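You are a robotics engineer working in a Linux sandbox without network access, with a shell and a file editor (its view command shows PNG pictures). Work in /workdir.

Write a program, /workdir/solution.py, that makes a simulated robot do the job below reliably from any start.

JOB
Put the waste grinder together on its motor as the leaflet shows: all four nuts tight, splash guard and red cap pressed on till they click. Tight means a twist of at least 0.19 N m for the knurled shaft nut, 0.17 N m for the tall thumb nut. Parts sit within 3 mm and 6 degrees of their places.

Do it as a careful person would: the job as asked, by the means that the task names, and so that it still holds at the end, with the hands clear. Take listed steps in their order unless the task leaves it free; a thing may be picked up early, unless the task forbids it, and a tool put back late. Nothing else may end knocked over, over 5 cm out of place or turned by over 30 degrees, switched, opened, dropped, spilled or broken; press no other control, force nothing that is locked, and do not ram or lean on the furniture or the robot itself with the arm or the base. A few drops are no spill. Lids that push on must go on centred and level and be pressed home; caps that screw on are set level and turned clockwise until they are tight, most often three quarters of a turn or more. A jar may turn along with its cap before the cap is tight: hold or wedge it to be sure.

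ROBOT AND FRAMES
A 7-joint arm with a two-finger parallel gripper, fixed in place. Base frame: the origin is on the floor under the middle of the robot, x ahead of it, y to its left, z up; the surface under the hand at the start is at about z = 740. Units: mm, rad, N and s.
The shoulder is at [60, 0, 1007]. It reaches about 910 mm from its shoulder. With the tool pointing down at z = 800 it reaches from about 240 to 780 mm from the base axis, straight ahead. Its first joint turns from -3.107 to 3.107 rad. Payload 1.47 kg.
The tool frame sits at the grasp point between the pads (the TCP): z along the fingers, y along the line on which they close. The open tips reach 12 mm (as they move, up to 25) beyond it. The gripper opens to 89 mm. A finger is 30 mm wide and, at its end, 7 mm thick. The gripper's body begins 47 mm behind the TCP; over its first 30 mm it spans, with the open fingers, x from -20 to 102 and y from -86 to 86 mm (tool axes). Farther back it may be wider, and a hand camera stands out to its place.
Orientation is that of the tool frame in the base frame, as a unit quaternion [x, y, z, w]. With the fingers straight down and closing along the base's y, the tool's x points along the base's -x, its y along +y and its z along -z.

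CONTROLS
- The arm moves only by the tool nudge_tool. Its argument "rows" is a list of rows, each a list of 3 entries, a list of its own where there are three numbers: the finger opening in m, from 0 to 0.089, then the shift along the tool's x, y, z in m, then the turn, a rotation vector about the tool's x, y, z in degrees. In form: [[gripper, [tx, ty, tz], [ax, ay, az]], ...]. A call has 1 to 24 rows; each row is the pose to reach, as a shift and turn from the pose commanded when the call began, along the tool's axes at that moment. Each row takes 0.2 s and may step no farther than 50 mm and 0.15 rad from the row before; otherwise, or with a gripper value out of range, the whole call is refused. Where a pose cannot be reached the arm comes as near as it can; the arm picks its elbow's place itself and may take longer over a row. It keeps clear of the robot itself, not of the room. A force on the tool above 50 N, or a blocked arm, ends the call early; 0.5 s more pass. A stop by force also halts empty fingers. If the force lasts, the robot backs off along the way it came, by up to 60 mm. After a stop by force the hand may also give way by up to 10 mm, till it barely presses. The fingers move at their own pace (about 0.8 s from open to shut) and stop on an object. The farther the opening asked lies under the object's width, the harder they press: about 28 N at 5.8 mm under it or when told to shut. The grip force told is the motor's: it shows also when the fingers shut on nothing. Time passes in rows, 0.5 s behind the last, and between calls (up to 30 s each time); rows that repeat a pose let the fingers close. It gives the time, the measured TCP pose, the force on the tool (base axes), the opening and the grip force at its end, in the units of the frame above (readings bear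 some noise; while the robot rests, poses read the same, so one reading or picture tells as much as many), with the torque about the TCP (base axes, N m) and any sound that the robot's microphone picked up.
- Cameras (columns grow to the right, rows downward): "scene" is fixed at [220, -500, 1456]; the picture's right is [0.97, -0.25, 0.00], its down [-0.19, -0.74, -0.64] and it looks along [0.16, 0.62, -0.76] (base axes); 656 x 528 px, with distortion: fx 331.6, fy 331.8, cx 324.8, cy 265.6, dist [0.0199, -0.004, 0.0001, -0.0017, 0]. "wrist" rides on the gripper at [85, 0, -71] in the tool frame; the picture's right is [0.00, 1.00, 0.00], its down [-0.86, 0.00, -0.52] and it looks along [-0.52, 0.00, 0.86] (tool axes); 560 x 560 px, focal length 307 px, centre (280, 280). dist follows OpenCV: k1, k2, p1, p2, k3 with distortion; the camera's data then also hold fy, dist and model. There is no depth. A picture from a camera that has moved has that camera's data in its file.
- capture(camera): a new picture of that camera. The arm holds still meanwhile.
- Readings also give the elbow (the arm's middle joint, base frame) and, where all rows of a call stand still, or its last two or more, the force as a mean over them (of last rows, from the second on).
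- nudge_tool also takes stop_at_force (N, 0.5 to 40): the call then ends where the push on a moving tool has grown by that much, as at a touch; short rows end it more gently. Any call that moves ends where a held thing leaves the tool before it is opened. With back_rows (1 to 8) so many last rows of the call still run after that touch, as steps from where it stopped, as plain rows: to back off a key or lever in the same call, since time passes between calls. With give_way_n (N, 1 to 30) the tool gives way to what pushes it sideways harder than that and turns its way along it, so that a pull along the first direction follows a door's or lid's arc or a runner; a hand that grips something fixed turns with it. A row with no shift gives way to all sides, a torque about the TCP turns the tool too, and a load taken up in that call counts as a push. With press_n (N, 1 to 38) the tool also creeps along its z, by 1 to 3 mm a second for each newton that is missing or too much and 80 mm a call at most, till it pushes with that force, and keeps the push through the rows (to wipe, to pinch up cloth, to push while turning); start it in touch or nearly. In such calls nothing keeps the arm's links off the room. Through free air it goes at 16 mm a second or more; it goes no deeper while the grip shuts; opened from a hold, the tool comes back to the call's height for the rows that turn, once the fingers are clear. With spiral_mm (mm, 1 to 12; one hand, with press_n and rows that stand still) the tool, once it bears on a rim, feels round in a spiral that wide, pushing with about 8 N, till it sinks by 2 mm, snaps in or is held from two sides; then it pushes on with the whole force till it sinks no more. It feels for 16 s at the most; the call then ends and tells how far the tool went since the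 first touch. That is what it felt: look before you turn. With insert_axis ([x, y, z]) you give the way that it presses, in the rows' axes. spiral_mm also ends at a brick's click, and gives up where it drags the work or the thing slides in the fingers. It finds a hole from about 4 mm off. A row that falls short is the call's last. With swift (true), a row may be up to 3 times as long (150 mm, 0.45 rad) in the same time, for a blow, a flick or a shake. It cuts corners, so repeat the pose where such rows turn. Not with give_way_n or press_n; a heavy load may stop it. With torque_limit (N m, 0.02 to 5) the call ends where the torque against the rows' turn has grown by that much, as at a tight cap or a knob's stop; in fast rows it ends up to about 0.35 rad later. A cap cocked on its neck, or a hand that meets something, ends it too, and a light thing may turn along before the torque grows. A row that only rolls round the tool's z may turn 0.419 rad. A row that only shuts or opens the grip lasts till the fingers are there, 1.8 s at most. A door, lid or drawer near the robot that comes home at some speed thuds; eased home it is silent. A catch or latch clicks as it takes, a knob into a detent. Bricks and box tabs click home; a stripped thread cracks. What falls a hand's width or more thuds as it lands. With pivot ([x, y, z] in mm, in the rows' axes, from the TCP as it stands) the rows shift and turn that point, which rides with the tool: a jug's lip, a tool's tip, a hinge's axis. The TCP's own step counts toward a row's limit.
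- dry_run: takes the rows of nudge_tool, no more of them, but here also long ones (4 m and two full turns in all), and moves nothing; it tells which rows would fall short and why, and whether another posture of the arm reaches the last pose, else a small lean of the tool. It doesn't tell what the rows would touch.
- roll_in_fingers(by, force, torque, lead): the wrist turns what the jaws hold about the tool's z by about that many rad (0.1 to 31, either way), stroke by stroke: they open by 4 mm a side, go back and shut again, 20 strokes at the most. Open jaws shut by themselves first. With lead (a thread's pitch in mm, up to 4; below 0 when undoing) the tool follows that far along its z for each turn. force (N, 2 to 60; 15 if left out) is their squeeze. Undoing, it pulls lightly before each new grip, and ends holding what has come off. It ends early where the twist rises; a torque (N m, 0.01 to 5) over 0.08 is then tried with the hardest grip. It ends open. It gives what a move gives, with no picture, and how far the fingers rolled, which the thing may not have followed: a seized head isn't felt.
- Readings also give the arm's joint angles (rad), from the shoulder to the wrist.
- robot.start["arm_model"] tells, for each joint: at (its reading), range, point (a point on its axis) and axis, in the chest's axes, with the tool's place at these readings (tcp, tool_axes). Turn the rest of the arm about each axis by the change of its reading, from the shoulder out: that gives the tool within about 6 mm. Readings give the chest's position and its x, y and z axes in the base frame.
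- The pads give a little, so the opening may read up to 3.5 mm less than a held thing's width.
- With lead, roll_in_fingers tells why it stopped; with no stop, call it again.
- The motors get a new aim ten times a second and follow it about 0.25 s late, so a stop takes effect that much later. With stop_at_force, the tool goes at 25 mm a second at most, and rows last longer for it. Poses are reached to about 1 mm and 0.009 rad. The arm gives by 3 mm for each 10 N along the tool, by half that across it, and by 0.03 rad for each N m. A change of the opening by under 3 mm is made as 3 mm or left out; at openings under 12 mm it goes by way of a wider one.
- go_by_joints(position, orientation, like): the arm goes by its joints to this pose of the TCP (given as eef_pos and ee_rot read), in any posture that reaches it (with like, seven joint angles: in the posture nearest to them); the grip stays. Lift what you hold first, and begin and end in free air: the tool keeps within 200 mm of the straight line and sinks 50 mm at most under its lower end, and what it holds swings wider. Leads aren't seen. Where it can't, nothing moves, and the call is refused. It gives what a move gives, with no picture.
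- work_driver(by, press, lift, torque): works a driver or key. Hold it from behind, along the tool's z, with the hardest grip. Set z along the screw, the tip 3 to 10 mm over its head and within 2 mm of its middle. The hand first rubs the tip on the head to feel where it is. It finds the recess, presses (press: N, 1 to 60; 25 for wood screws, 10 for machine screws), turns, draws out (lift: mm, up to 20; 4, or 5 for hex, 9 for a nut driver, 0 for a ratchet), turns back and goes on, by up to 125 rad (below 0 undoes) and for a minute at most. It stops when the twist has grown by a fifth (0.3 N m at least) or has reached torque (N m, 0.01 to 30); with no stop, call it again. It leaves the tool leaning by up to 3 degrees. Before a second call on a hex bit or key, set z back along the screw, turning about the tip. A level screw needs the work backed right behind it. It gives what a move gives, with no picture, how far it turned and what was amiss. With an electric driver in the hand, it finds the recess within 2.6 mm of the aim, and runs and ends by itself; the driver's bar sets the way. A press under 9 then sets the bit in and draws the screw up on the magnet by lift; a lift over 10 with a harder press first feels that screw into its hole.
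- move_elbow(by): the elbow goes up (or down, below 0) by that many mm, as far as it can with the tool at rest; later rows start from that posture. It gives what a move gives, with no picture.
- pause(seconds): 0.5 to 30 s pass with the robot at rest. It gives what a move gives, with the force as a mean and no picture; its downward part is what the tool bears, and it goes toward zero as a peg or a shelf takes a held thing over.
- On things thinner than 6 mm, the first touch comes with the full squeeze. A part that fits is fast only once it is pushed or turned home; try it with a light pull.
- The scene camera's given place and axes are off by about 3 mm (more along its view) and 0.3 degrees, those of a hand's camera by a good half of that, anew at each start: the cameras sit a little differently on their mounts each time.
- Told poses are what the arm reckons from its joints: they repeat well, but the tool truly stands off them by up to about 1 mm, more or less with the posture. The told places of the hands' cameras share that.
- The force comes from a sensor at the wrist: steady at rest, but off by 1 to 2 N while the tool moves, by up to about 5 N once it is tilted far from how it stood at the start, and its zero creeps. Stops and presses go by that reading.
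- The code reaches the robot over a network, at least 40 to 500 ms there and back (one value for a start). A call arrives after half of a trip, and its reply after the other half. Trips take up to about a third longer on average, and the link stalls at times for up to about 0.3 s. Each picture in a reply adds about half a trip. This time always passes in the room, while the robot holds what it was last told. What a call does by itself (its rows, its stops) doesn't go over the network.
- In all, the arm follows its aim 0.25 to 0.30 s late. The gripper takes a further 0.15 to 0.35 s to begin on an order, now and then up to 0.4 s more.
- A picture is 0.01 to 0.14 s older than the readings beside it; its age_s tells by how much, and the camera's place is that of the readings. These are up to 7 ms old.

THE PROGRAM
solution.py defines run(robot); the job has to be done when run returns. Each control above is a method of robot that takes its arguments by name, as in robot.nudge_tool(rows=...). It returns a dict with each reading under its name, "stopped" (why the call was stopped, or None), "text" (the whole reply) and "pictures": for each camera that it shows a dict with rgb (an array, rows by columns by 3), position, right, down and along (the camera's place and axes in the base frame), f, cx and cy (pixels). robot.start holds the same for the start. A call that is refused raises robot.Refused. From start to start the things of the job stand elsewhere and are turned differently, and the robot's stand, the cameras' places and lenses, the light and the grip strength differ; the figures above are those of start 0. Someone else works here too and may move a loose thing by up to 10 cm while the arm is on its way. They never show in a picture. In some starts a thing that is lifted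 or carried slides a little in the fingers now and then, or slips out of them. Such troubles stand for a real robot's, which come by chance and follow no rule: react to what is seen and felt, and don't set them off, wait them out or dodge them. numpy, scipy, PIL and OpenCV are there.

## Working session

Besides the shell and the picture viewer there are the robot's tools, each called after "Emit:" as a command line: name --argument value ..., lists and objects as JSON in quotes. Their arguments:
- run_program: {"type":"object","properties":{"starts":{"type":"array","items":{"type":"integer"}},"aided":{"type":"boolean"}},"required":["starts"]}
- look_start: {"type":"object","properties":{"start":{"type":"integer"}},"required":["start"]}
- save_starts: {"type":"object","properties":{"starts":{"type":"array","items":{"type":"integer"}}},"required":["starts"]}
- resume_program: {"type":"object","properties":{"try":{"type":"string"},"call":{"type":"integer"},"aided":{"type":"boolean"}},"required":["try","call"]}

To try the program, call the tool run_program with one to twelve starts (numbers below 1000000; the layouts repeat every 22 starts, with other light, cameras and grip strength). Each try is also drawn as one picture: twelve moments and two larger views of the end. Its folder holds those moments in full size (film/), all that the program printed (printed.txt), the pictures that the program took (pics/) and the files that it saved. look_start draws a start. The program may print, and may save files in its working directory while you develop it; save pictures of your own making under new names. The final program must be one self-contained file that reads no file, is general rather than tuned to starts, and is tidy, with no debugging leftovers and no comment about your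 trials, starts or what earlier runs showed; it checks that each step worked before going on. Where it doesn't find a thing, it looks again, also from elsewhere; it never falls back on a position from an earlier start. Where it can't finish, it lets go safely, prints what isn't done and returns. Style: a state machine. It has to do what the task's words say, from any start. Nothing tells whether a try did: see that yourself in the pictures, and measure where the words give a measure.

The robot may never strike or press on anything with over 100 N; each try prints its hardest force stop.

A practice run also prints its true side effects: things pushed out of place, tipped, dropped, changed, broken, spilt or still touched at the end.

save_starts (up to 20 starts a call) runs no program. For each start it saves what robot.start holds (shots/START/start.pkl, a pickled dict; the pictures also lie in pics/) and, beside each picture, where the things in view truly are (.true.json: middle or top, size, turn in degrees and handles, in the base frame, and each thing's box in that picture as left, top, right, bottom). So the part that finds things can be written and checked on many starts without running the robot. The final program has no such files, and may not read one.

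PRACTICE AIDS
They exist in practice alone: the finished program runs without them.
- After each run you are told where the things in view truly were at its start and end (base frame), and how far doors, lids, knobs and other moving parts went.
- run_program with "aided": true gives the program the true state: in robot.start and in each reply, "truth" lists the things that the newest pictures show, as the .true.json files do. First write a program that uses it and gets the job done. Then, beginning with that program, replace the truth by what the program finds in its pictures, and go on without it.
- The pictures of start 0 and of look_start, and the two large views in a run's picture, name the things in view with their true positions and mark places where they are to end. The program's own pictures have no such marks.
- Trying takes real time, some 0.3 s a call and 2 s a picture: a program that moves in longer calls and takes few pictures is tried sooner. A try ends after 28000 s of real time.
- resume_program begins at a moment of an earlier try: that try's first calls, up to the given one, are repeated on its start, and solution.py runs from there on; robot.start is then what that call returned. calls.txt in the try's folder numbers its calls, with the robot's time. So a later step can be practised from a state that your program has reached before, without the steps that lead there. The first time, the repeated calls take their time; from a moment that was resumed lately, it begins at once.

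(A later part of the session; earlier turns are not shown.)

```bash
cd /workdir && ls && wc -l src/* && cat build.sh
```

```text
build.sh
dev
pics
runs
shots
solution.py
src
start0
tmp
  201 src/10_geometry.py
  124 src/20_parts.py
  191 src/30_view.py
  255 src/35_find.py
  202 src/40_arm.py
  223 src/50_plan.py
  103 src/60_hand.py
  194 src/70_look.py
  452 src/80_job.py
 1945 total
#!/bin/sh
cd /workdir; cat src/*.py "$@" > solution.py
```

```bash
cd /workdir && cat src/10_geometry.py src/20_parts.py src/30_view.py
```

```text
"""Puts the waste grinder together on its motor, in the order of its leaflet.

Lengths are in mm and angles in rad. A pose is a 4 x 4 matrix; most helpers take stacks of them.
The bench frame sits under the motor's axis, with x toward the rear stud and z up.
"""
import math
from dataclasses import dataclass, field, replace
from functools import cached_property
from itertools import islice

import cv2
import numpy as np
from scipy.spatial.transform import Rotation

TABLE = 740.0
TURN = 2 * math.pi


class Trouble(Exception):
    """A step did not work; the state machine looks again and goes on from what it sees."""


# ---------------------------------------------------------------- poses

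def unit(v):
    v = np.asarray(v, float)
    return v / np.maximum(np.linalg.norm(v, axis=-1, keepdims=True), 1e-9)


def wrap(angle):
    return (angle + math.pi) % TURN - math.pi


def shift(x=0.0, y=0.0, z=0.0):
    x, y, z = np.broadcast_arrays(x, y, z)
    pose = np.tile(np.eye(4), x.shape + (1, 1))
    pose[..., :3, 3] = np.stack([x, y, z], -1)
    return pose


def about(axis, angle):
    angle = np.asarray(angle, float)
    i, j = (axis + 1) % 3, (axis + 2) % 3
    pose = np.tile(np.eye(4), angle.shape + (1, 1))
    pose[..., i, i] = pose[..., j, j] = np.cos(angle)
    pose[..., j, i] = np.sin(angle)
    pose[..., i, j] = -np.sin(angle)
    return pose


def rx(angle):
    return about(0, angle)


def ry(angle):
    return about(1, angle)


def rz(angle):
    return about(2, angle)


def inv(pose):
    return np.linalg.inv(pose)


def twist(step):
    """The pose for three shifts and a rotation vector."""
    pose = shift(*step[:3])
    pose[:3, :3] = Rotation.from_rotvec(step[3:]).as_matrix()
    return pose


def untwist(pose):
    return np.r_[pose[:3, 3], Rotation.from_matrix(pose[:3, :3]).as_rotvec()]


def apply(pose, points):
    """Points (n x 3) moved by a pose or by each of a stack of poses."""
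    return points @ np.swapaxes(pose[..., :3, :3], -1, -2) + pose[..., None, :3, 3]


def heading_of(pose):
    return math.atan2(pose[1, 0], pose[0, 0])


def tilt_of(pose):
    return math.acos(np.clip(pose[2, 2], -1, 1))


def apart(a, b):
    """Level distance between two poses."""
    return float(np.linalg.norm(a[:2, 3] - b[:2, 3]))


def circle(count):
    return np.arange(count) * TURN / count


def turned(tools, centre, angle):
    """The tool poses, turned clockwise about the plumb line through `centre`."""
    foot = shift(*np.moveaxis(centre, -1, 0))
    return foot @ rz(-np.asarray(angle)) @ inv(foot) @ tools


def facing(heading, lean=0.0):
    """The tool with its camera toward `heading`, and its fingers leaning that way from straight down."""
    return rz(heading) @ ry(-np.asarray(lean)) @ rx(math.pi)


# ---------------------------------------------------------------- solids

class Tube:
    """An upright cylinder or cone, with or without a bore."""

    def __init__(self, radius, low, high, bore=0.0, x=0.0, y=0.0, top=None):
        self.radius, self.low, self.high, self.bore = radius, low, high, bore
        self.top = radius if top is None else top
        self.foot = np.array([x, y, 0.0])
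        self.middle = np.array([x, y, (low + high) / 2])
        self.size = math.hypot(radius, (high - low) / 2)

    def radius_at(self, z):
        return self.radius + (self.top - self.radius) * (z - self.low) / (self.high - self.low)

    def distance(self, points):
        r = np.hypot(points[..., 0] - self.foot[0], points[..., 1] - self.foot[1])
        z = points[..., 2]
        slope = math.cos(math.atan2(self.top - self.radius, self.high - self.low))
        side = (r - self.radius_at(np.clip(z, self.low, self.high))) * slope
        if self.bore:
            side = np.maximum(side, self.bore - r)
        end = np.maximum(self.low - z, z - self.high)
        return np.hypot(np.maximum(side, 0), np.maximum(end, 0)) + np.minimum(np.maximum(side, end), 0)

    def edges(self, eye):
        """Points and tangents on the rims, and on the contour as seen from `eye`."""
        rims = [(self.radius, self.low), (self.top, self.high)]
        if self.bore:
            rims += [(self.bore, self.low), (self.bore, self.high)]
        points, tangents = [], []
        for radius, z in rims:
            a = circle(int(np.clip(radius * 3, 12, 100)))
            points.append(self.foot + np.stack([radius * np.cos(a), radius * np.sin(a), z + 0 * a], 1))
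            tangents.append(np.stack([-np.sin(a), np.cos(a), 0 * a], 1))
        ray = eye - self.foot
        graze = self.radius_at(ray[2]) / max(math.hypot(ray[0], ray[1]), 1e-6)
        count = int((self.high - self.low) / 2.5)
        if abs(graze) < 1 and count:
            along = (np.arange(count)[:, None] + 0.5) / count
            for side in (1, -1):
                a = math.atan2(ray[1], ray[0]) + side * math.acos(graze)
                out = np.array([math.cos(a), math.sin(a), 0])
                line = out * (self.top - self.radius) + [0, 0, self.high - self.low]
                points.append(self.foot + out * self.radius + [0, 0, self.low] + along * line)
                tangents.append(np.tile(unit(line), (count, 1)))
        return np.vstack(points), np.vstack(tangents)


class Bar:
    """A box between the given x, y and z limits of its own frame."""

    def __init__(self, xs, ys, zs, frame=np.eye(4)):
        self.low, self.high = np.array([xs, ys, zs], float).T
        self.frame, self.back = frame, inv(frame)
        self.middle = apply(frame, (self.low + self.high)[None] / 2)[0]
        self.size = np.linalg.norm(self.high - self.low) / 2

    def distance(self, points):
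        local = points @ self.back[:3, :3].T + self.back[:3, 3]
        out = np.maximum(self.low - local, local - self.high)
        return np.linalg.norm(np.maximum(out, 0), axis=-1) + np.minimum(out.max(-1), 0)

    def edges(self, eye):
        points, tangents = [], []
        span = self.high - self.low
        for axis in range(3):
            count = int(min(span[axis] / 2, 30))
            for corner in ((0, 0), (0, 1), (1, 0), (1, 1)):
                share = np.zeros((count, 3))
                share[:, axis] = (np.arange(count) + 1) / (count + 1)
                share[:, [(axis + 1) % 3, (axis + 2) % 3]] = corner
                points.append(self.low + share * span)
                tangents.append(np.tile(self.frame[:3, axis], (count, 1)))
        return apply(self.frame, np.vstack(points)), np.vstack(tangents)


class Dots:
    """Round marks on a level face; they show in pictures and are in nothing's way."""

    def __init__(self, radius, xs, ys, z):
        self.radius, self.spots = radius, np.array([(x, y, z) for x in xs for y in ys], float)
        self.middle, self.size = self.spots.mean(0), 0.0

    def distance(self, points):
        return np.full(points.shape[:-1], np.inf)

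    def edges(self, eye):
        out = rz(circle(max(8, int(3 * self.radius))))[:, :3, 0]
        tangents = np.tile(np.cross([0, 0, 1], out), (len(self.spots), 1))
        return (self.spots[:, None] + self.radius * out).reshape(-1, 3), tangents


# ---------------------------------------------------------------- the parts

EARS = (0.0, math.radians(110), -math.radians(110))
STUD_CIRCLE, PIN_CIRCLE, INLET_CIRCLE, PEG_PITCH = 82.0, 33.0, 66.0, 42.0
FLOOR, RIM, STUD_TOP, SHAFT_TOP = 103.0, 115.0, 136.0, 148.0
STUDS = [(STUD_CIRCLE * math.cos(a), STUD_CIRCLE * math.sin(a)) for a in EARS]

SOLIDS = {
    "motor": [Tube(62, 97, RIM, 59), Tube(59, 0, FLOOR), Tube(6, FLOOR, 135), Tube(3.6, 135, SHAFT_TOP)]
    + [Bar((61, 91), (-8.7, 8.7), (107, RIM), rz(a)) for a in EARS]
    + [Tube(3, RIM, STUD_TOP, 0, x, y) for x, y in STUDS],
    "seal": [Tube(15, 0, 9, 6.3)],
    "spacer": [Tube(11, 0, 10, 6.3)],
    "plate": [Tube(52, 0, 4), Tube(13, 4, 16.5, 6.3)]
    + [Tube(3.2, 4, 16.5, 0, x) for x in (PIN_CIRCLE, -PIN_CIRCLE)]
    + [Dots(2.2, (-16, 0, 16), ys, 4) for ys in ((28, 40), (-28, -40))],
    "lug": [Tube(8, 0, 11, 4), Bar((6, 16.6), (-5.3, 5.3), (0, 11))],
    "shaft nut": [Tube(12.8, 0, 16, 4.2)],
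    "ring": [Tube(57, 0, 40, 54.2)],
    "hopper": [Tube(62, 0, 34), Tube(62, 34, 66, 36, top=39.5), Tube(39.5, 66, 81.5, 36),
               Tube(11, 50, 54.5, 0, -INLET_CIRCLE), Tube(7.6, 54.5, 70.3, 0, -INLET_CIRCLE)]
    + [Bar((61, 75), (-7.8, 7.8), (0, 5), rz(a)) for a in EARS]
    + [Tube(9.7, 0, 5, 3.8, x, y) for x, y in STUDS],
    "thumb nut": [Tube(7, 0, 40, 3.6), Tube(12.5, 40, 53.6)],
    "guard": [Tube(45, 0, 11.7, 40), Tube(45, 11.7, 14.7, 22)],
    "cap": [Tube(11, 0, 18.6), Dots(8, [0], [0], 0)],
    "holder": [Bar((-62, 62), (-20, 20), (0, 8.5))]
    + [Tube(2.7, 8.5, 22, 0, x) for x in (-PEG_PITCH, 0, PEG_PITCH)],
    "leaflet": [Bar((0, 2), (-210, 210), (0, 310), ry(math.radians(31.5)))],
    "easel": [Bar((35, 195), (-210, 210), (0, 50)), Bar((90, 195), (-210, 210), (0, 140))],
    # The wall and the next job's things, in the bench frame.
    "room": [Bar((-900, 900), (347, 700), (-700, 900)),
             Bar((0, 200), (-900, -428), (0, 310), shift(180) @ ry(math.radians(31.5))),
             Bar((57, 105), (-900, -392), (0, 112)), Bar((-244, -12), (-900, -395), (0, 34)),
             Bar((-244, 57), (-900, -460), (0, 45))],
}
STOCK = {"hopper": 1, "plate": 1, "ring": 1, "guard": 1, "holder": 1, "thumb nut": 3,
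         "seal": 1, "cap": 1, "shaft nut": 1, "spacer": 1, "lug": 2}
ROUND = ("seal", "spacer", "shaft nut", "ring", "thumb nut", "guard", "cap")
PEGS = shift(np.array([-PEG_PITCH, 0, PEG_PITCH]), 0, 8.5)
LYING = shift(-27, 0, 6.9) @ ry(math.radians(82))


def tipped(kind, tilt):
    """The pose in which the kind touches the ground, tipped by an angle about its middle."""
    pose = ry(tilt) @ shift(*-Thing(kind, np.eye(4)).bounds[0])
    return shift(z=-Thing(kind, pose).skin[:, 2].min()) @ pose


@dataclass(eq=False)
class Thing:
    """A part at a pose; `score` and `seen` tell how well and on how many edge points it matched a picture.

    It is `doubtful` as long as it isn't known which way up it has landed.
    """
    kind: str
    pose: np.ndarray
    score: float = 1.0
    seen: int = 0
    doubtful: bool = False

    @property
    def solids(self):
        return SOLIDS[self.kind]

    @property
    def bounds(self):
        """The middle and the radius of a ball round it."""
        middle = np.mean([solid.middle for solid in self.solids if solid.size], 0)
        size = max(np.linalg.norm(solid.middle - middle) + solid.size for solid in self.solids)
        return apply(self.pose, middle[None])[0], size

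    @property
    def skin(self):
        """Points on its rims and corners."""
        return apply(self.pose, np.vstack([solid.edges(solid.middle)[0][::4] for solid in self.solids]))

    @property
    def lying(self):
        return 0.8 < tilt_of(self.pose) < 2.4

    @property
    def inverted(self):
        return tilt_of(self.pose) >= 2.4

    @property
    def reclining(self):
        """Whether it is a thumb nut on its side, as they come."""
        return self.lying and self.kind == "thumb nut"

    @property
    def leaning(self):
        return self.reclining and abs(tilt_of(self.pose) - tilt_of(LYING)) > 0.1

    @property
    def overturned(self):
        return self.inverted or self.lying and not self.reclining

    @property
    def merit(self):
        """Weighs matches with different numbers of edge points against each other."""
        return self.score * math.sqrt(self.seen)

    @property
    def heading(self):
        return math.atan2(self.pose[1, 2], self.pose[0, 2]) if self.lying else heading_of(self.pose)

    def distance(self, points):
        local = apply(inv(self.pose), points)
        return np.min([solid.distance(local) for solid in self.solids], 0)

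    def upended(self):
        return replace(self, pose=self.pose @ shift(z=self.solids[0].high) @ rx(math.pi))

    def grounded(self):
        return replace(self, pose=shift(z=TABLE - self.skin[:, 2].min()) @ self.pose)

    def settled(self):
        """The thing at rest on the table, after it has tipped back to the last quarter turn."""
        tilt = (tilt_of(self.pose) + 0.05) // (TURN / 4) * TURN / 4
        foot = shift(*self.bounds[0][:2], TABLE) @ rz(self.heading + math.pi * self.inverted)
        return replace(self, pose=foot @ tipped(self.kind, tilt))


# ---------------------------------------------------------------- pictures

CAMERA = np.array([[0, -0.856, -0.517, 85.0], [1, 0, 0, 0], [0, -0.517, 0.856, -70.3], [0, 0, 0, 1]])
RAY_STEPS = np.r_[0.6, 1.3, 2:20:1.5, 20:170:4.0]


def knuckle_angle(opening):
    """How far the links that carry the fingers are swung out."""
    return math.asin((opening / 2 - 9) / 55)


def tip_reach(opening):
    """How far the fingertips stand beyond the TCP; they swing out as the fingers close."""
    return 55 * math.cos(knuckle_angle(opening)) - 29.7


def in_sight(points, solids, eye):
    """Which points the solids don't hide from `eye`."""
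    rays = points[:, None] + unit(eye - points)[:, None] * RAY_STEPS[:, None]
    return np.all([solid.distance(rays).min(1) > -0.001 for solid in solids], 0)


def outline(solids, eye):
    """Points and tangents of the edges that show from `eye`."""
    points, tangents = map(np.vstack, zip(*(solid.edges(eye) for solid in solids)))
    shown = in_sight(points, solids, eye)
    return points[shown], tangents[shown]


class View:
    """A picture of the wrist camera, with the camera's pose."""

    def __init__(self, picture, opening):
        self.rgb = picture["rgb"]
        self.focus, self.centre = picture["f"], np.array([picture["cx"], picture["cy"]])
        self.told = shift(*picture["position"])
        axes = np.array([picture["right"], picture["down"], picture["along"]])
        self.told[:3, :3] = Rotation.from_matrix(axes.T).as_matrix()
        self.smooth = cv2.GaussianBlur(self.rgb.astype(np.float32), (0, 0), 0.7)
        self.free = self.beside_fingers(opening)
        self.correct(np.eye(4))

    def correct(self, mount):
        """Sets how the camera truly sits, against where it is said to sit."""
        self.pose = self.told @ mount
        self.back, self.eye = inv(self.pose), self.pose[:3, 3]

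    @cached_property
    def field(self):
        return cv2.GaussianBlur(edge_field(self.smooth, self.free), (0, 0), 1.0)

    @cached_property
    def yellowness(self):
        return np.log((self.smooth[..., :2].mean(2) + 6) / (self.smooth[..., 2] + 6))

    def beside_fingers(self, opening):
        free = np.ones(self.rgb.shape[:2], np.uint8)
        free[505:] = 0
        blocks = [(15, 0, 6.5, 18, 0), (15, 0, 13, 45, 16), (18, 2, 20, 62, 40), (18, 0, 55, 85, 58)]
        for side in (1, -1):
            for half, inner, outer, far, near in blocks:
                corners = np.array([[x, side * (opening / 2 + y), tip_reach(opening) - z]
                                    for x in (half, -half) for y in (inner, outer) for z in (far, near)])
                local = apply(inv(CAMERA), corners)
                pixels = self.centre + self.focus * local[:, :2] / local[:, 2:]
                cv2.fillConvexPoly(free, cv2.convexHull(pixels.astype(np.int32)), 0)
        return cv2.erode(free, np.ones((13, 13), np.uint8), borderValue=0)

    def beside(self, things, level):
        """The pixels in which neither the fingers nor the things hide what lies at a level over the table."""
        free = self.free.copy()
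        for thing in things:
            for solid in thing.solids:
                points = apply(thing.pose, solid.edges(solid.middle)[0])
                if points[:, 2].max() > TABLE + min(level - 2, 12) and apply(self.back, points)[:, 2].min() > 10:
                    cv2.fillConvexPoly(free, cv2.convexHull(self.project(points).astype(np.int32)), 0)
        return free

    def project(self, points):
        local = points @ self.back[:3, :3].T + self.back[:3, 3]
        return self.centre + self.focus * local[..., :2] / np.maximum(local[..., 2:], 1e-3)

    def on_plane(self, pixels, z):
        """Where the pixels' rays meet the level plane at height z."""
        pixels = np.asarray(pixels, float)
        rays = np.concatenate([(pixels - self.centre) / self.focus, np.ones(pixels.shape[:-1] + (1,))], -1)
        rays = rays @ self.pose[:3, :3].T
        return self.eye + rays * (z - self.eye[2]) / np.minimum(rays[..., 2:], -1e-3)

    @staticmethod
    def sample(image, pixels):
        pixels = np.clip(pixels, -9, 9999).astype(np.float32)
        grid = pixels.reshape(len(pixels), -1, 2)
        values = cv2.remap(image, grid[..., 0], grid[..., 1], cv2.INTER_LINEAR)
        return values.reshape(pixels.shape[:-1] + image.shape[2:])

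    def colour(self, points):
        """The logarithm of the middling colour at the points, or None if few of them show."""
        pixels = self.project(points)
        pixels = pixels[self.sample(self.free, pixels) > 0]
        return np.log(np.median(self.sample(self.smooth, pixels), 0) + 3) if len(pixels) > 4 else None

    def match(self, points, tangents, window):
        """The nearest clear edge across each model edge: its pixel, its normal and its weight."""
        pixels = self.project(points)
        along = unit(self.project(points + 0.1 * tangents) - pixels)
        normals = along[:, ::-1] * [-1, 1]
        steps = np.arange(-window - 1.5, window + 1.6, 0.5)
        probes = pixels[:, None] + normals[:, None] * steps[:, None]
        shade = sum(self.sample(self.smooth, probes + along[:, None] * k) for k in (-1.5, 0, 1.5)) / 3
        slope = np.linalg.norm(shade[:, 2:] - shade[:, :-2], axis=2) / (shade[:, 1:-1].mean(2) + 25)
        left, middle, right, steps = slope[:, :-2], slope[:, 1:-1], slope[:, 2:], steps[2:-2]
        merit = np.sqrt(middle) * (middle >= left) * (middle > right) * np.exp(-0.5 * (steps / (0.6 * window)) ** 2)
        best = np.arange(len(points)), merit.argmax(1)
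        left, middle, right = left[best], middle[best], right[best]
        offset = steps[best[1]] + np.clip(0.25 * (left - right) / np.minimum(left - 2 * middle + right, -1e-6), -1, 1)
        weights = np.clip((middle - 0.02) / 0.08, 0, 1) * (merit[best] > 0)
        return pixels + normals * offset[:, None], normals, weights

    def edges_of(self, thing, others=()):
        """The thing's edges that this picture can show, in its own frame."""
        if not self.sample(self.free, self.project(thing.skin)).any():
            return np.zeros((2, 0, 3))
        points, tangents = outline(thing.solids, apply(inv(thing.pose), self.eye[None])[0])
        placed = apply(thing.pose, points)
        shown = self.sample(self.free, self.project(placed)) > 0
        middle, size = thing.bounds
        for other in others:
            centre, radius = other.bounds
            if np.linalg.norm(np.cross(centre - middle, unit(self.eye - middle))) > radius + size or not shown.any():
                continue
            back = inv(other.pose)
            shown[shown] = in_sight(apply(back, placed[shown]), other.solids, apply(back, self.eye[None])[0])
        return points[shown], tangents[shown]


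# ---------------------------------------------------------------- fitting models to pictures

LEVEL = np.eye(4)
ON_TABLE = (30, 30, 0.03, 1e-4, 1e-4, 0.5)
MOUNT_SLACK = (1.5, 1.5, 1.5, 0.004, 0.004, 0.004)


def fit(thing, views, slack=ON_TABLE, window=8.0, others=(), axes=LEVEL, mount=None):
    """The thing, moved till its edges lie on those in the views, with the share of them that match.

    `slack` tells how far it may shift along and turn about `axes`. With `mount`, the camera's seat is
    fitted as well, in place.
    """
    if thing.kind in ROUND and not thing.lying and axes is LEVEL:
        slack = (*slack[:5], 1e-4)
    frame = axes.copy()
    frame[:3, 3] = thing.bounds[0]
    prior = np.r_[slack, MOUNT_SLACK if mount is not None else [1e-6] * 6] ** -2.0 * 0.3
    moved, seat = replace(thing, score=0.0, seen=0), np.zeros(6) if mount is None else untwist(mount)
    total, edges = np.r_[np.zeros(6), seat], []
    for k, width in enumerate(np.r_[np.geomspace(window, 1.5, 6), 1.5]):
        for view in views if mount is not None else ():
            view.correct(mount)
        if k in (0, 3):
            edges = [(view, *view.edges_of(moved, others)) for view in views]
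            edges = [each for each in edges if len(each[1]) > 5]
        if not edges:
            return moved
        slopes, misses, weights = map(np.concatenate, zip(*(misfit(*each, moved.pose, frame, width) for each in edges)))
        step = np.zeros(12)
        for _ in range(4):
            trust = weights / (1 + ((misses + slopes @ step) / (0.3 * width)) ** 2)
            step = -np.linalg.solve(slopes.T @ (slopes * trust[:, None]) + np.diag(prior),
                                    slopes.T @ (trust * misses) + prior * total)
        total += step
        moved.pose = frame @ twist(total[:6]) @ inv(frame) @ thing.pose
        if mount is not None:
            mount[:] = twist(total[6:])
    moved.score = float(np.mean(weights * np.exp(-0.5 * (misses / 0.8) ** 2)))
    moved.seen = len(weights)
    return moved


def misfit(view, points, tangents, pose, frame, window):
    """How each edge point's miss changes with the thing's and the camera's pose; the misses; their weights."""
    points = apply(pose, points)
    found, normals, weights = view.match(points, tangents @ pose[:3, :3].T, window)
    local = apply(view.back, points)
    depth = np.maximum(local[:, 2:], 1.0)
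    pull = np.c_[normals, -(normals * local[:, :2]).sum(1, keepdims=True) / depth] * view.focus / depth
    turned = pull @ view.pose[:3, :3].T @ frame[:3, :3]
    slopes = np.c_[turned, np.cross(apply(inv(frame), points), turned), -pull, -np.cross(local, pull)]
    return slopes, ((view.project(points) - found) * normals).sum(1), weights
```

```bash
cd /workdir && cat src/35_find.py src/40_arm.py
```

```text
# ---------------------------------------------------------------- finding things

ABOVE = np.array([0, 0, 1e4])
FOUND, GONE = 0.43, 0.24


def hoop(radius, z):
    return np.c_[radius * np.cos(circle(12)), radius * np.sin(circle(12)), np.full(12, z)]


@dataclass
class Look:
    """What marks a kind at a `rest`: its edges within `depth` of `level`, tried in `yaws`, then all its edges in `spins`.

    Each of its `paints` pairs points on it with limits for their lightness, redness and yellowness against the table.
    A match counts from `score` on.
    """
    kind: str
    level: float
    paints: list
    yaws: tuple = (0.0,)
    spins: tuple = (0.0,)
    rest: np.ndarray = field(default_factory=lambda: np.eye(4))
    depth: float = 0.5
    score: float = FOUND


def on_its_side(kind, paint):
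    tube = SOLIDS[kind][0]
    return Look(kind, tube.radius, [(hoop(tube.radius - 4, tube.high / 2), paint)], circle(24)[:12],
                rest=tipped(kind, TURN / 4), depth=16, score=0.5)


STEEL = (-9, 9), (-0.3, 0.03), (-0.35, 0.03)
SLATE = (-9, 0.2), (-0.3, -0.04), (-0.4, -0.05)
BLACK = (-9, -0.25), (-0.25, 0.15), (-0.35, 0.12)
WHITE = (0.03, 9), (-0.25, 0.05), (-0.3, 0.05)
BRASS = (-9, 9), (-0.2, 0.4), (0.15, 9)
WOOD = (-1, 0.5), (0.02, 0.3), (0.04, 0.4)
BLUE = (-9, 9), (-9, -0.25), (-9, -0.28)
RED = (-9, 9), (0.27, 9), (-0.3, 0.25)
NUT_PAINTS = [(np.linspace([0, 0, 4], [0, 0, 28], 12), BRASS), (hoop(5, 47), BLACK)]
LOOKS = {look.kind: look for look in [
    Look("motor", RIM, [], spins=circle(240)),
    Look("hopper", 81.5, [(hoop(52, 48), SLATE)], spins=circle(180)),
    Look("plate", 4, [(hoop(22, 4), STEEL)], spins=circle(90)[:45]),
    Look("ring", 40, [], score=0.31),
    Look("guard", 14.7, [(hoop(34, 14.7), BLACK)]),
    Look("holder", 8.5, [(hoop(14, 8.5) * [4, 1, 1], WOOD)], circle(90)[:45]),
    Look("thumb nut", 11, NUT_PAINTS, circle(32), rest=LYING, depth=16, score=0.5),
    Look("seal", 9, [(hoop(10.5, 9), BLUE)]),
    Look("cap", 18.6, [(hoop(6, 18.6), RED)]),
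    Look("shaft nut", 16, [(hoop(8.5, 16), BLACK)]),
    Look("spacer", 10, [(hoop(8.6, 10), WHITE)]),
    Look("lug", 11, [(np.vstack([hoop(6, 11), np.linspace([7, 0, 11], [14, 0, 11], 6)]), BRASS)], circle(20)),
]}
ROLLERS = {"seal": BLUE, "cap": RED, "shaft nut": BLACK, "spacer": WHITE}
# The radii of a ring in the mouth or chamfer that only the underside has, and of one on the flat round it.
MOUTHS = {"cap": (6.0, 9.5), "shaft nut": (5.2, 6.8), "lug": (5.2, 6.8)}
UNDECIDED = 0.115
FALLEN = [
    Look("thumb nut", 53.6, [(np.linspace([0, 0, 2], [0, 0, 14], 12), BRASS), (hoop(8, 53.6), BLACK)], score=0.5),
    Look("thumb nut", 13.6, [(hoop(3, 8), BRASS), (hoop(10, 44), BLACK)], rest=tipped("thumb nut", math.pi), score=0.5),
    *[on_its_side(kind, paint) for kind, paint in ROLLERS.items()],
]


def edge_field(image, valid):
    """Each pixel's edge as the cosine and sine of twice its direction, scaled by its clearness."""
    gx, gy = cv2.Sobel(image, -1, 1, 0) / 8, cv2.Sobel(image, -1, 0, 1) / 8
    field = np.dstack([(gy * gy - gx * gx).sum(2), -2 * (gx * gy).sum(2)])
    size = np.linalg.norm(field, axis=2) + 1e-6
    clear = np.clip((np.sqrt(size) / (image.mean(2) + 25) - 0.015) / 0.06, 0, 1) * valid
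    return field * (clear / size)[..., None].astype(np.float32)


def doubled(directions):
    x, y = np.moveaxis(unit(directions), -1, 0)
    return np.stack([x * x - y * y, 2 * x * y], -1)


def stencil(look, yaw, grain):
    """A kernel that answers the look's edges in a plan view."""
    pose = rz(yaw) @ look.rest
    solids = [solid for solid in SOLIDS[look.kind] if len(look.spins) == 1 or not solid.middle[:2].any()]
    points, tangents = outline(solids, apply(inv(pose), ABOVE[None])[0])
    points, tangents = apply(pose, points), tangents @ pose[:3, :3].T
    keep = (np.abs(points[:, 2] - look.level) < look.depth) & (np.abs(tangents[:, 2]) < 0.8)
    cells = np.round(points[keep, :2] / grain).astype(int)
    half = np.abs(cells).max()
    kernel = np.zeros((2 * half + 1, 2 * half + 1, 2), np.float32)
    np.add.at(kernel, (cells[:, 1] + half, cells[:, 0] + half), doubled(tangents[keep, :2]) / keep.sum())
    return kernel


def seeds(views, look, middle, reach, others=()):
    """Poses within `reach` of `middle` at which the look's stencil answers most in the merged views, best first."""
    grain = max((views[0].eye[2] - TABLE - look.level) / views[0].focus, 0.9) * (1.4 if look.kind == "holder" else 1)
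    steps = np.arange(-reach - 70, reach + 70, grain)
    plane = np.stack(np.broadcast_arrays(*np.meshgrid(middle[0] + steps, middle[1] + steps), TABLE + look.level), -1)
    fields, counts = 0, 0
    for view in views:
        pixels = view.project(plane)
        valid = view.sample(view.beside(others, look.level), pixels) > 0
        fields, counts = fields + edge_field(view.sample(view.smooth, pixels), valid), counts + valid
    merged = (fields / (counts + 0.3)[..., None]).astype(np.float32)
    best, yaws = np.zeros((2, len(steps), len(steps)), np.float32)
    for yaw in look.yaws:
        kernel = stencil(look, yaw, grain)
        answer = sum(cv2.filter2D(merged[..., k], -1, kernel[..., k]) for k in (0, 1))
        best, yaws = np.maximum(best, answer), np.where(answer > best, yaw, yaws)
    best *= np.abs(plane[..., :2] - middle[:2]).max(-1) < reach
    rows, columns = np.nonzero((best > 0.15) & (best >= cv2.dilate(best, np.ones((11, 11)))))
    for _, i, j in sorted(zip(best[rows, columns], rows, columns), reverse=True)[:300]:
        yield shift(*plane[i, j, :2], TABLE) @ rz(yaws[i, j]) @ look.rest


def likeliest(views, kind, poses, eye=ABOVE):
    """Of many poses, the one at which the kind's edges, as they show from `eye`, lie best on those in the views."""
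    points, tangents = outline(SOLIDS[kind], eye)
    answers = np.zeros(len(poses))
    for first in range(0, len(poses), 500):
        some = slice(first, first + 500)
        starts, ends = apply(poses[some], points), apply(poses[some], points + 0.1 * tangents)
        for view in views:
            pixels = view.project(starts)
            answers[some] += (view.sample(view.field, pixels) * doubled(view.project(ends) - pixels)).sum((1, 2))
    return poses[answers.argmax()]


def painted(thing, views, paints):
    """Whether the thing has these colours in a good share of the views that show it."""
    middle, size = thing.bounds
    around = hoop(size + 8, TABLE) + middle * [1, 1, 0]
    for points, limits in paints:
        pairs = [(view.colour(apply(thing.pose, points)), view.colour(around)) for view in views]
        ratios = [own - table for own, table in pairs if own is not None and table is not None]
        low, high = np.transpose(limits)
        votes = [np.all((low < tint) & (tint < high)) for tint in (np.r_[r.mean(), -np.diff(r)] for r in ratios)]
        if not votes or np.mean(votes) < 0.3:
            return False
    return True


def fit_lying(thing, views, others=()):
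    """A thumb nut that lies flat, with one end on another thing, or tipped onto its head."""
    def merit(nut):
        gap = min([other.distance(nut.skin).min() for other in others], default=np.inf)
        possible = nut is fits[0] or nut.leaning and (gap < 3 or tilt_of(nut.pose) > 1.75)
        return nut.score + possible + 0.06 * (nut is fits[0]) - 0.2 * (gap < -3)

    middle = (thing.pose @ shift(z=27))[:2, 3]
    axes, fits = rz(thing.heading), []
    for tilt in np.radians([82, 70, 96, 110]):
        guess = Thing(thing.kind, shift(*middle) @ axes @ ry(tilt) @ shift(z=-27)).grounded()
        fits.append(fit(guess, views, (20, 20, 1, 1e-4, 0.1, 0.3) if fits else ON_TABLE, 5, others, axes))
    return max(fits, key=merit)


def respin(thing, views, others):
    """The thing, fitted at the turn about its axis that suits the views best."""
    pose = likeliest(views, thing.kind, thing.pose @ rz(np.radians(np.arange(-90, 90, 2))))
    return fit(Thing(thing.kind, pose), views, window=3, others=others)


def on_brass(pose, views, reach, swing):
    """A lug's pose, shifted within `reach` and turned within `swing` till it covers the most brass in the views."""
    tail = np.array([(x, y, 0) for x in (9.5, 12.5, 15.6) for y in (-4.3, 4.3)])
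    points = np.vstack([face + [0, 0, z] for face in (hoop(7, 0), tail) for z in (1, 10)])
    steps = np.linspace(-1, 1, 13)
    x, y, turn = (each.ravel() for each in np.meshgrid(reach * steps, reach * steps, swing * np.linspace(-1, 1, 25)))
    poses = pose @ shift(x, y) @ rz(turn)
    placed = apply(poses, points)
    brass = sum(view.sample(view.yellowness, view.project(placed)).sum(1) for view in views)
    return poses[brass.argmax()]


def refit(thing, views, others=(), window=5):
    """The thing, fitted anew on what it rests on."""
    if thing.reclining:
        return fit_lying(thing, views, others)
    fits = [fit(Thing(thing.kind, thing.pose), views, window=window, others=others)]
    if thing.kind == "lug" and not thing.lying:
        rough = on_brass(thing.pose, views, 12, math.pi)
        for pose in (rough, rough @ shift(9) @ rz(math.pi)):
            fits.append(fit(Thing(thing.kind, on_brass(pose, views, 3, 0.4)), views, window=4, others=others))
    if thing.kind in ("motor", "plate", "hopper"):
        fits.append(respin(fits[0], views, others))
    return max(fits, key=lambda each: each.score)


def fit_around(thing, views, others, reach):
    """The thing, fitted from where it was and from places round that."""
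    poses = [thing.pose, *shift(*hoop(reach, 0)[::2].T) @ thing.pose]
    return max((refit(Thing(thing.kind, pose), views, others, 8) for pose in poses), key=lambda each: each.score)


def fit_rest(thing, views, others):
    """A part that has dropped or tipped, the way that it has come to rest."""
    fits = [fit_around(thing, views, others, 6)]
    if thing.kind in ROLLERS:
        foot = shift(*thing.bounds[0][:2], TABLE)
        sides = foot @ rz(thing.heading + circle(16)[np.r_[-3:5]]) @ tipped(thing.kind, TURN / 4)
        fits += [refit(Thing(thing.kind, pose), views, others, 8) for pose in (foot, *sides)]
    seen = max(fits, key=lambda each: each.score)
    if seen.kind not in MOUTHS or seen.kind == "lug" and seen.lying:
        return seen
    return max(seen, seen.upended(), key=lambda end: mouth_shade(end, views))


def mouth_shade(thing, views):
    """How much darker the underside is in its mouth than round it; undecided if no view shows that face."""
    shades = []
    for view in views:
        pixels = view.project(apply(thing.pose, np.vstack([hoop(radius, 0) for radius in MOUTHS[thing.kind]])))
        if unit(apply(inv(thing.pose), view.eye[None])[0])[2] < -0.3 and view.sample(view.free, pixels).all():
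            inner, outer = np.log(view.sample(view.smooth, pixels).mean(1) + 3).reshape(2, -1)
            shades.append(np.mean(outer - inner))
    return np.mean(shades or [UNDECIDED])


def candidates(views, look, middle, reach, count, others=(), allowed=lambda thing: True):
    """The things that match at the look's best seeds that have its colours."""
    def likely(thing):
        return allowed(thing) and painted(thing, views, look.paints)

    found = []
    for thing in islice(filter(likely, (Thing(look.kind, pose) for pose in seeds(views, look, middle, reach, others))), count):
        if len(look.spins) > 1:
            pose = fit(thing, views, (9, 9, 0.03, 1e-4, 1e-4, 1e-4), 3, others).pose
            thing.pose = likeliest(views, look.kind, pose @ rz(look.spins))
        found.append(refit(thing, views, others, 3))
    return [thing for thing in found if thing.score > look.score]


def find_leaflet(views, bench):
    x, y, yaw = (each.ravel() for each in np.meshgrid(
        np.arange(160, 270, 4.0), np.arange(-170, 130, 4.0), np.radians(np.arange(-7, 7.1, 1))))
    pose = likeliest(views, "leaflet", bench @ shift(x, y) @ rz(yaw), np.array([-1e4, 0, 1e4]))
    return fit(Thing("leaflet", pose), views, window=4)


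def gauge_motor(views, rough):
    """The motor and the camera's seat on the hand, from views all round it."""
    rims = [pose for view in views for pose in islice(seeds([view], LOOKS["motor"], rough[:3, 3], 25), 1)]
    centred = shift(*np.mean([pose - rough for pose in rims or [rough]], 0)[:3, 3]) @ rough
    fits = []
    for turn in EARS:
        motor, mount = Thing("motor", centred @ rz(turn)), np.eye(4)
        for window in (12, 6, 3):
            motor = fit(motor, views, window=window, mount=mount)
        fits.append((motor, mount))
    return max(fits, key=lambda each: each[0].score)


# ---------------------------------------------------------------- the arm's shape and reach

SHOULDER = np.array([60.0, 0.0, 1007.0])
UPPER_ARM, FOREARM, HAND = (52.5, 0.0, 293.0), (-77.5, 0.0, 342.5), (-76.0, 0.0, 246.8)
JOINT_LIMITS = np.array([[-3.0, -1.95, -3.0, 0.0, -2.9, -1.6, -3.15], [3.0, 2.0, 3.0, 3.1, 2.9, 3.05, 3.15]])
JOINT_STRIDES = np.array([0.05, 0.055, 0.1, 0.07, 0.1, 0.1, 0.13])
STRETCH, FAR = 645.0, 40.0
COLUMN, MAST = Tube(100, 0, 1090, 0, SHOULDER[0]), Tube(50, 0, 1600, 0, -107, 167)


def outward(point):
    return math.atan2(point[1] - SHOULDER[1], point[0] - SHOULDER[0])


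def chain(joints):
    """Elbow, wrist and tool poses for joint angles."""
    q = np.moveaxis(joints, -1, 0)
    elbow = shift(*SHOULDER) @ rz(q[0]) @ ry(q[1]) @ rz(q[2]) @ shift(*UPPER_ARM)
    wrist = elbow @ ry(q[3]) @ shift(*FOREARM)
    return elbow, wrist, wrist @ rz(q[4]) @ ry(q[5]) @ shift(*HAND) @ rz(q[6] + math.pi)


def posture(tools):
    """Elbow-up joint angles for tool poses, the wrist's place from the shoulder, and whether they work."""
    upper, fore = np.linalg.norm(UPPER_ARM), np.linalg.norm(FOREARM)
    upper_skew, fore_skew = math.atan2(UPPER_ARM[0], UPPER_ARM[2]), math.atan2(FOREARM[0], FOREARM[2])
    target, axis = tools[..., :3, 3] - SHOULDER, tools[..., :3, 2]
    inward = -target * [1, 1, 0]
    side = unit(inward - axis * (inward * axis).sum(-1, keepdims=True))
    for _ in range(14):
        wrist = target - HAND[2] * axis - HAND[0] * side
        q1 = np.arctan2(wrist[..., 1], wrist[..., 0])
        bend = np.arccos(np.clip(((wrist ** 2).sum(-1) - upper ** 2 - fore ** 2) / (2 * upper * fore), -1, 1))
        q2 = (np.arctan2(np.hypot(wrist[..., 0], wrist[..., 1]), wrist[..., 2]) - upper_skew
              - np.arctan2(fore * np.sin(bend), upper + fore * np.cos(bend)))
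        q4 = bend + upper_skew - fore_skew
        forearm = rz(q1) @ ry(q2 + q4)
        rest = np.swapaxes(forearm[..., :3, :3], -1, -2) @ tools[..., :3, :3]
        q5 = np.arctan2(rest[..., 1, 2], rest[..., 0, 2])
        q6 = np.arccos(np.clip(rest[..., 2, 2], -1, 1))
        side = unit(side + (forearm @ rz(q5) @ ry(q6))[..., :3, 0])
    q7 = np.arctan2(-rest[..., 2, 1], rest[..., 2, 0])
    joints = np.stack([q1, q2, 0 * q1, q4, q5, q6, q7], -1)
    good = np.all((joints > JOINT_LIMITS[0]) & (joints < JOINT_LIMITS[1]), -1) & (q6 > 0.3) & (np.abs(q5) < 1.9)
    good &= np.linalg.norm(wrist, axis=-1) < STRETCH + 0.5
    good &= np.linalg.norm(chain(joints)[2][..., :3, 3] - tools[..., :3, 3], axis=-1) < 2
    return joints, wrist, good


def drawn_in(tools):
    """The poses, shifted toward the shoulder as far as they are out of reach."""
    tools = np.array(tools)
    for _ in range(2):
        wrist = posture(tools)[1]
        spare = np.hypot(wrist[..., 0], wrist[..., 1]) - np.sqrt(np.maximum(STRETCH ** 2 - wrist[..., 2] ** 2, 0))
        tools[..., :3, 3] -= unit(wrist * [1, 1, 0]) * np.maximum(spare, 0)[..., None]
    return tools


def raised(tools, heights, slant=False):
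    """Poses within reach at heights over tool poses.

    With `slant` they first back off along the fingers, and then swing that way round the shoulder.
    """
    back = np.minimum(1.5 * np.asarray(heights), 22) * slant
    tools = shift(z=heights + back * tools[..., 2, 2]) @ tools @ shift(z=-back)
    side = np.sign(np.cross(tools[..., :3, 3] - SHOULDER, tools[..., :3, 2])[..., 2])
    return drawn_in(turned(tools, SHOULDER, slant * side * np.clip(np.subtract(heights, 12), 0, 40) / 700))


def hand_balls(opening):
    """Balls (x, y, z, radius) that stand for the fingers, the gripper and its camera, in the tool frame."""
    tip, balls = tip_reach(opening), []
    for side in (1, -1):
        for back in (0, 4, 9, 16, 25, 35, 46):
            faces = opening / 2 + np.array([0, 7 + 0.43 * back])
            balls += [(x, side * y, tip - back, 0) for x in (-15, -7.5, 0, 7.5, 15) for y in faces]
        for length, skew in ((53, -0.3), (53, -0.05), (49, 0.2), (48, 0.45), (32, 0.45)):
            angle = knuckle_angle(opening) + skew
            balls += [(x, side * (35 + length * math.sin(angle)), length * math.cos(angle) - 91, 11) for x in (-9, 0, 9)]
        balls += [(x, side * 33, z, 24) for x, z in ((0, -68), (-6, -90), (6, -90), (-14, -118), (14, -118))]
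        balls += [(-44, side * 12, z, 20) for z in (-108, -130)] + [(-56, side * y, -100, 10) for y in (8, 22)]
    balls += [(0, 0, -68, 24), (0, 0, -95, 32), (91, 0, -81, 25), (66, 0, -96, 14), (44, 0, -108, 14)]
    balls += [(0, 0, z, 47) for z in (-150, -180, -210, -245)]
    return np.array(balls, float)


def lowest(tools, balls):
    return (apply(tools, balls[:, :3])[..., 2] - balls[:, 3]).min(-1)


def clearances(tools, joints, balls, obstacles):
    """For each pose, the room that the hand and the forearm leave to the table, the robot and each obstacle."""
    elbow, wrist, _ = chain(joints)
    ends = [elbow[..., :3, 3], wrist[..., :3, 3], tools[..., :3, 3] - HAND[2] * tools[..., :3, 2]]
    links = np.stack([a + (b - a) * t for a, b in zip(ends, ends[1:]) for t in (0, 0.25, 0.5, 0.75)], -2)
    hand = apply(tools, balls[:, :3])
    points = np.concatenate([links, hand], -2)
    radii = np.broadcast_to(np.r_[[72.0] * 4, [58.0] * 4, balls[:, 3]], points.shape[:-1])
    rooms = [(points[..., 2] - TABLE - radii).min(-1), (COLUMN.distance(hand) - balls[:, 3]).min(-1),
             (MAST.distance(points) - radii)[..., 3:].min(-1)]
    for thing in obstacles:
        middle, size = thing.bounds
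        near = ((points - middle) ** 2).sum(-1) < (radii + size + FAR) ** 2
        gaps = np.full(near.shape, FAR)
        gaps[near] = thing.distance(points[near]) - radii[near]
        rooms.append(gaps.min(-1))
    return np.stack(rooms, -1)


# ---------------------------------------------------------------- the arm's controls

def line(start, end, stride=45.0, swing=0.14):
    """Evenly spaced poses on the straight way from `start` (left out) to `end`."""
    step = untwist(inv(start) @ end)
    count = max(1, math.ceil(np.linalg.norm(step[:3]) / stride), math.ceil(np.linalg.norm(step[3:]) / swing))
    return [start @ twist(step * k / count) for k in range(1, count + 1)]


class Arm:
    """Turns absolute poses into the robot's relative rows; keeps the readings and the commanded pose."""

    def __init__(self, robot):
        self.robot = robot
        self.jaw = 89.0
        self.mount = np.eye(4)
        self.clicks = 0
        self.read(robot.start)
        self.aim = self.pose

    def read(self, reply):
        self.pose = shift(*reply["eef_pos"])
        self.pose[:3, :3] = Rotation.from_quat(reply["ee_rot"]).as_matrix()
        self.force, self.moment = np.array(reply["contact_force"]), np.array(reply["moment"])
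        self.opening, self.joints = reply["opening"], np.array(reply["joint angles"])
        self.squeeze, self.stopped = reply["grasp_force"], reply["stopped"]
        heard = str(reply.get("heard"))
        self.clicks += ("snap" in heard or "click" in heard) - ("pop" in heard)

    def follow(self, poses, jaw=None, **options):
        """Goes through the poses, a row each; returns why it stopped early, or None."""
        self.jaw = self.jaw if jaw is None else float(np.clip(jaw, 0, 89))
        for first in range(0, len(poses), 20):
            batch = poses[first:first + 20]
            steps = [untwist(inv(self.aim) @ pose) for pose in batch]
            rows = [[self.jaw / 1000, (s[:3] / 1000).tolist(), np.degrees(s[3:]).tolist()] for s in steps]
            self.read(self.robot.nudge_tool(rows=rows, **options))
            self.aim = self.pose if self.stopped or "press_n" in options else batch[-1]
            if self.stopped:
                break
        return self.stopped

    def move(self, pose, stride=45.0, **options):
        return self.follow(line(self.aim, pose, stride), **options)

    def rise(self, height, **options):
        return self.move(shift(z=height) @ self.aim, **options)

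    def set_jaw(self, opening):
        self.follow([self.aim], jaw=opening)

    def trace(self, marks, **options):
        """Goes in straight lines from mark to mark."""
        return self.follow([pose for a, b in zip([self.aim, *marks], marks) for pose in line(a, b)], **options)

    def swing(self, pose, gently=False):
        """Goes by the joints to a pose in the elbow-up posture; by rows if `gently`, or if the robot finds no way."""
        joints, turn = posture(pose)[0], Rotation.from_matrix(pose[:3, :3])
        if gently:
            self.glide(pose, joints)
        if not gently or not self.stopped and np.abs(self.joints - joints).max() > 0.3:
            try:
                self.read(self.robot.go_by_joints(
                    position=pose[:3, 3].tolist(), orientation=turn.as_quat().tolist(), like=joints.tolist()))
            except self.robot.Refused:
                self.glide(pose, joints)
        self.aim = self.pose if self.stopped else pose
        if self.stopped:
            raise Trouble(f"stopped on the way: {self.stopped}")

    def glide(self, pose, joints):
        """Goes slowly to a pose, on the way that the joints would take."""
        start = posture(self.aim)[0]
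        start[6] = self.joints[6] + wrap(start[6] - self.joints[6])
        count = 1 + int(np.linalg.norm((joints - start) / JOINT_STRIDES))
        marks = [*chain(np.linspace(start, joints, count + 1)[1:])[2][:-1], pose]
        for first in range(0, count, 16):
            if self.trace(marks[first:first + 16]) or self.raise_elbow():
                break

    def raise_elbow(self):
        """Rows let the elbow wander off to a side, where the forearm could meet things."""
        if abs(self.joints[2] * math.sin(self.joints[1])) > 0.15:
            self.read(self.robot.move_elbow(by=300))
        return self.stopped

    def picture(self):
        view = View(self.robot.capture(camera="wrist")["pictures"]["wrist"], self.opening)
        view.correct(self.mount)
        return view
```

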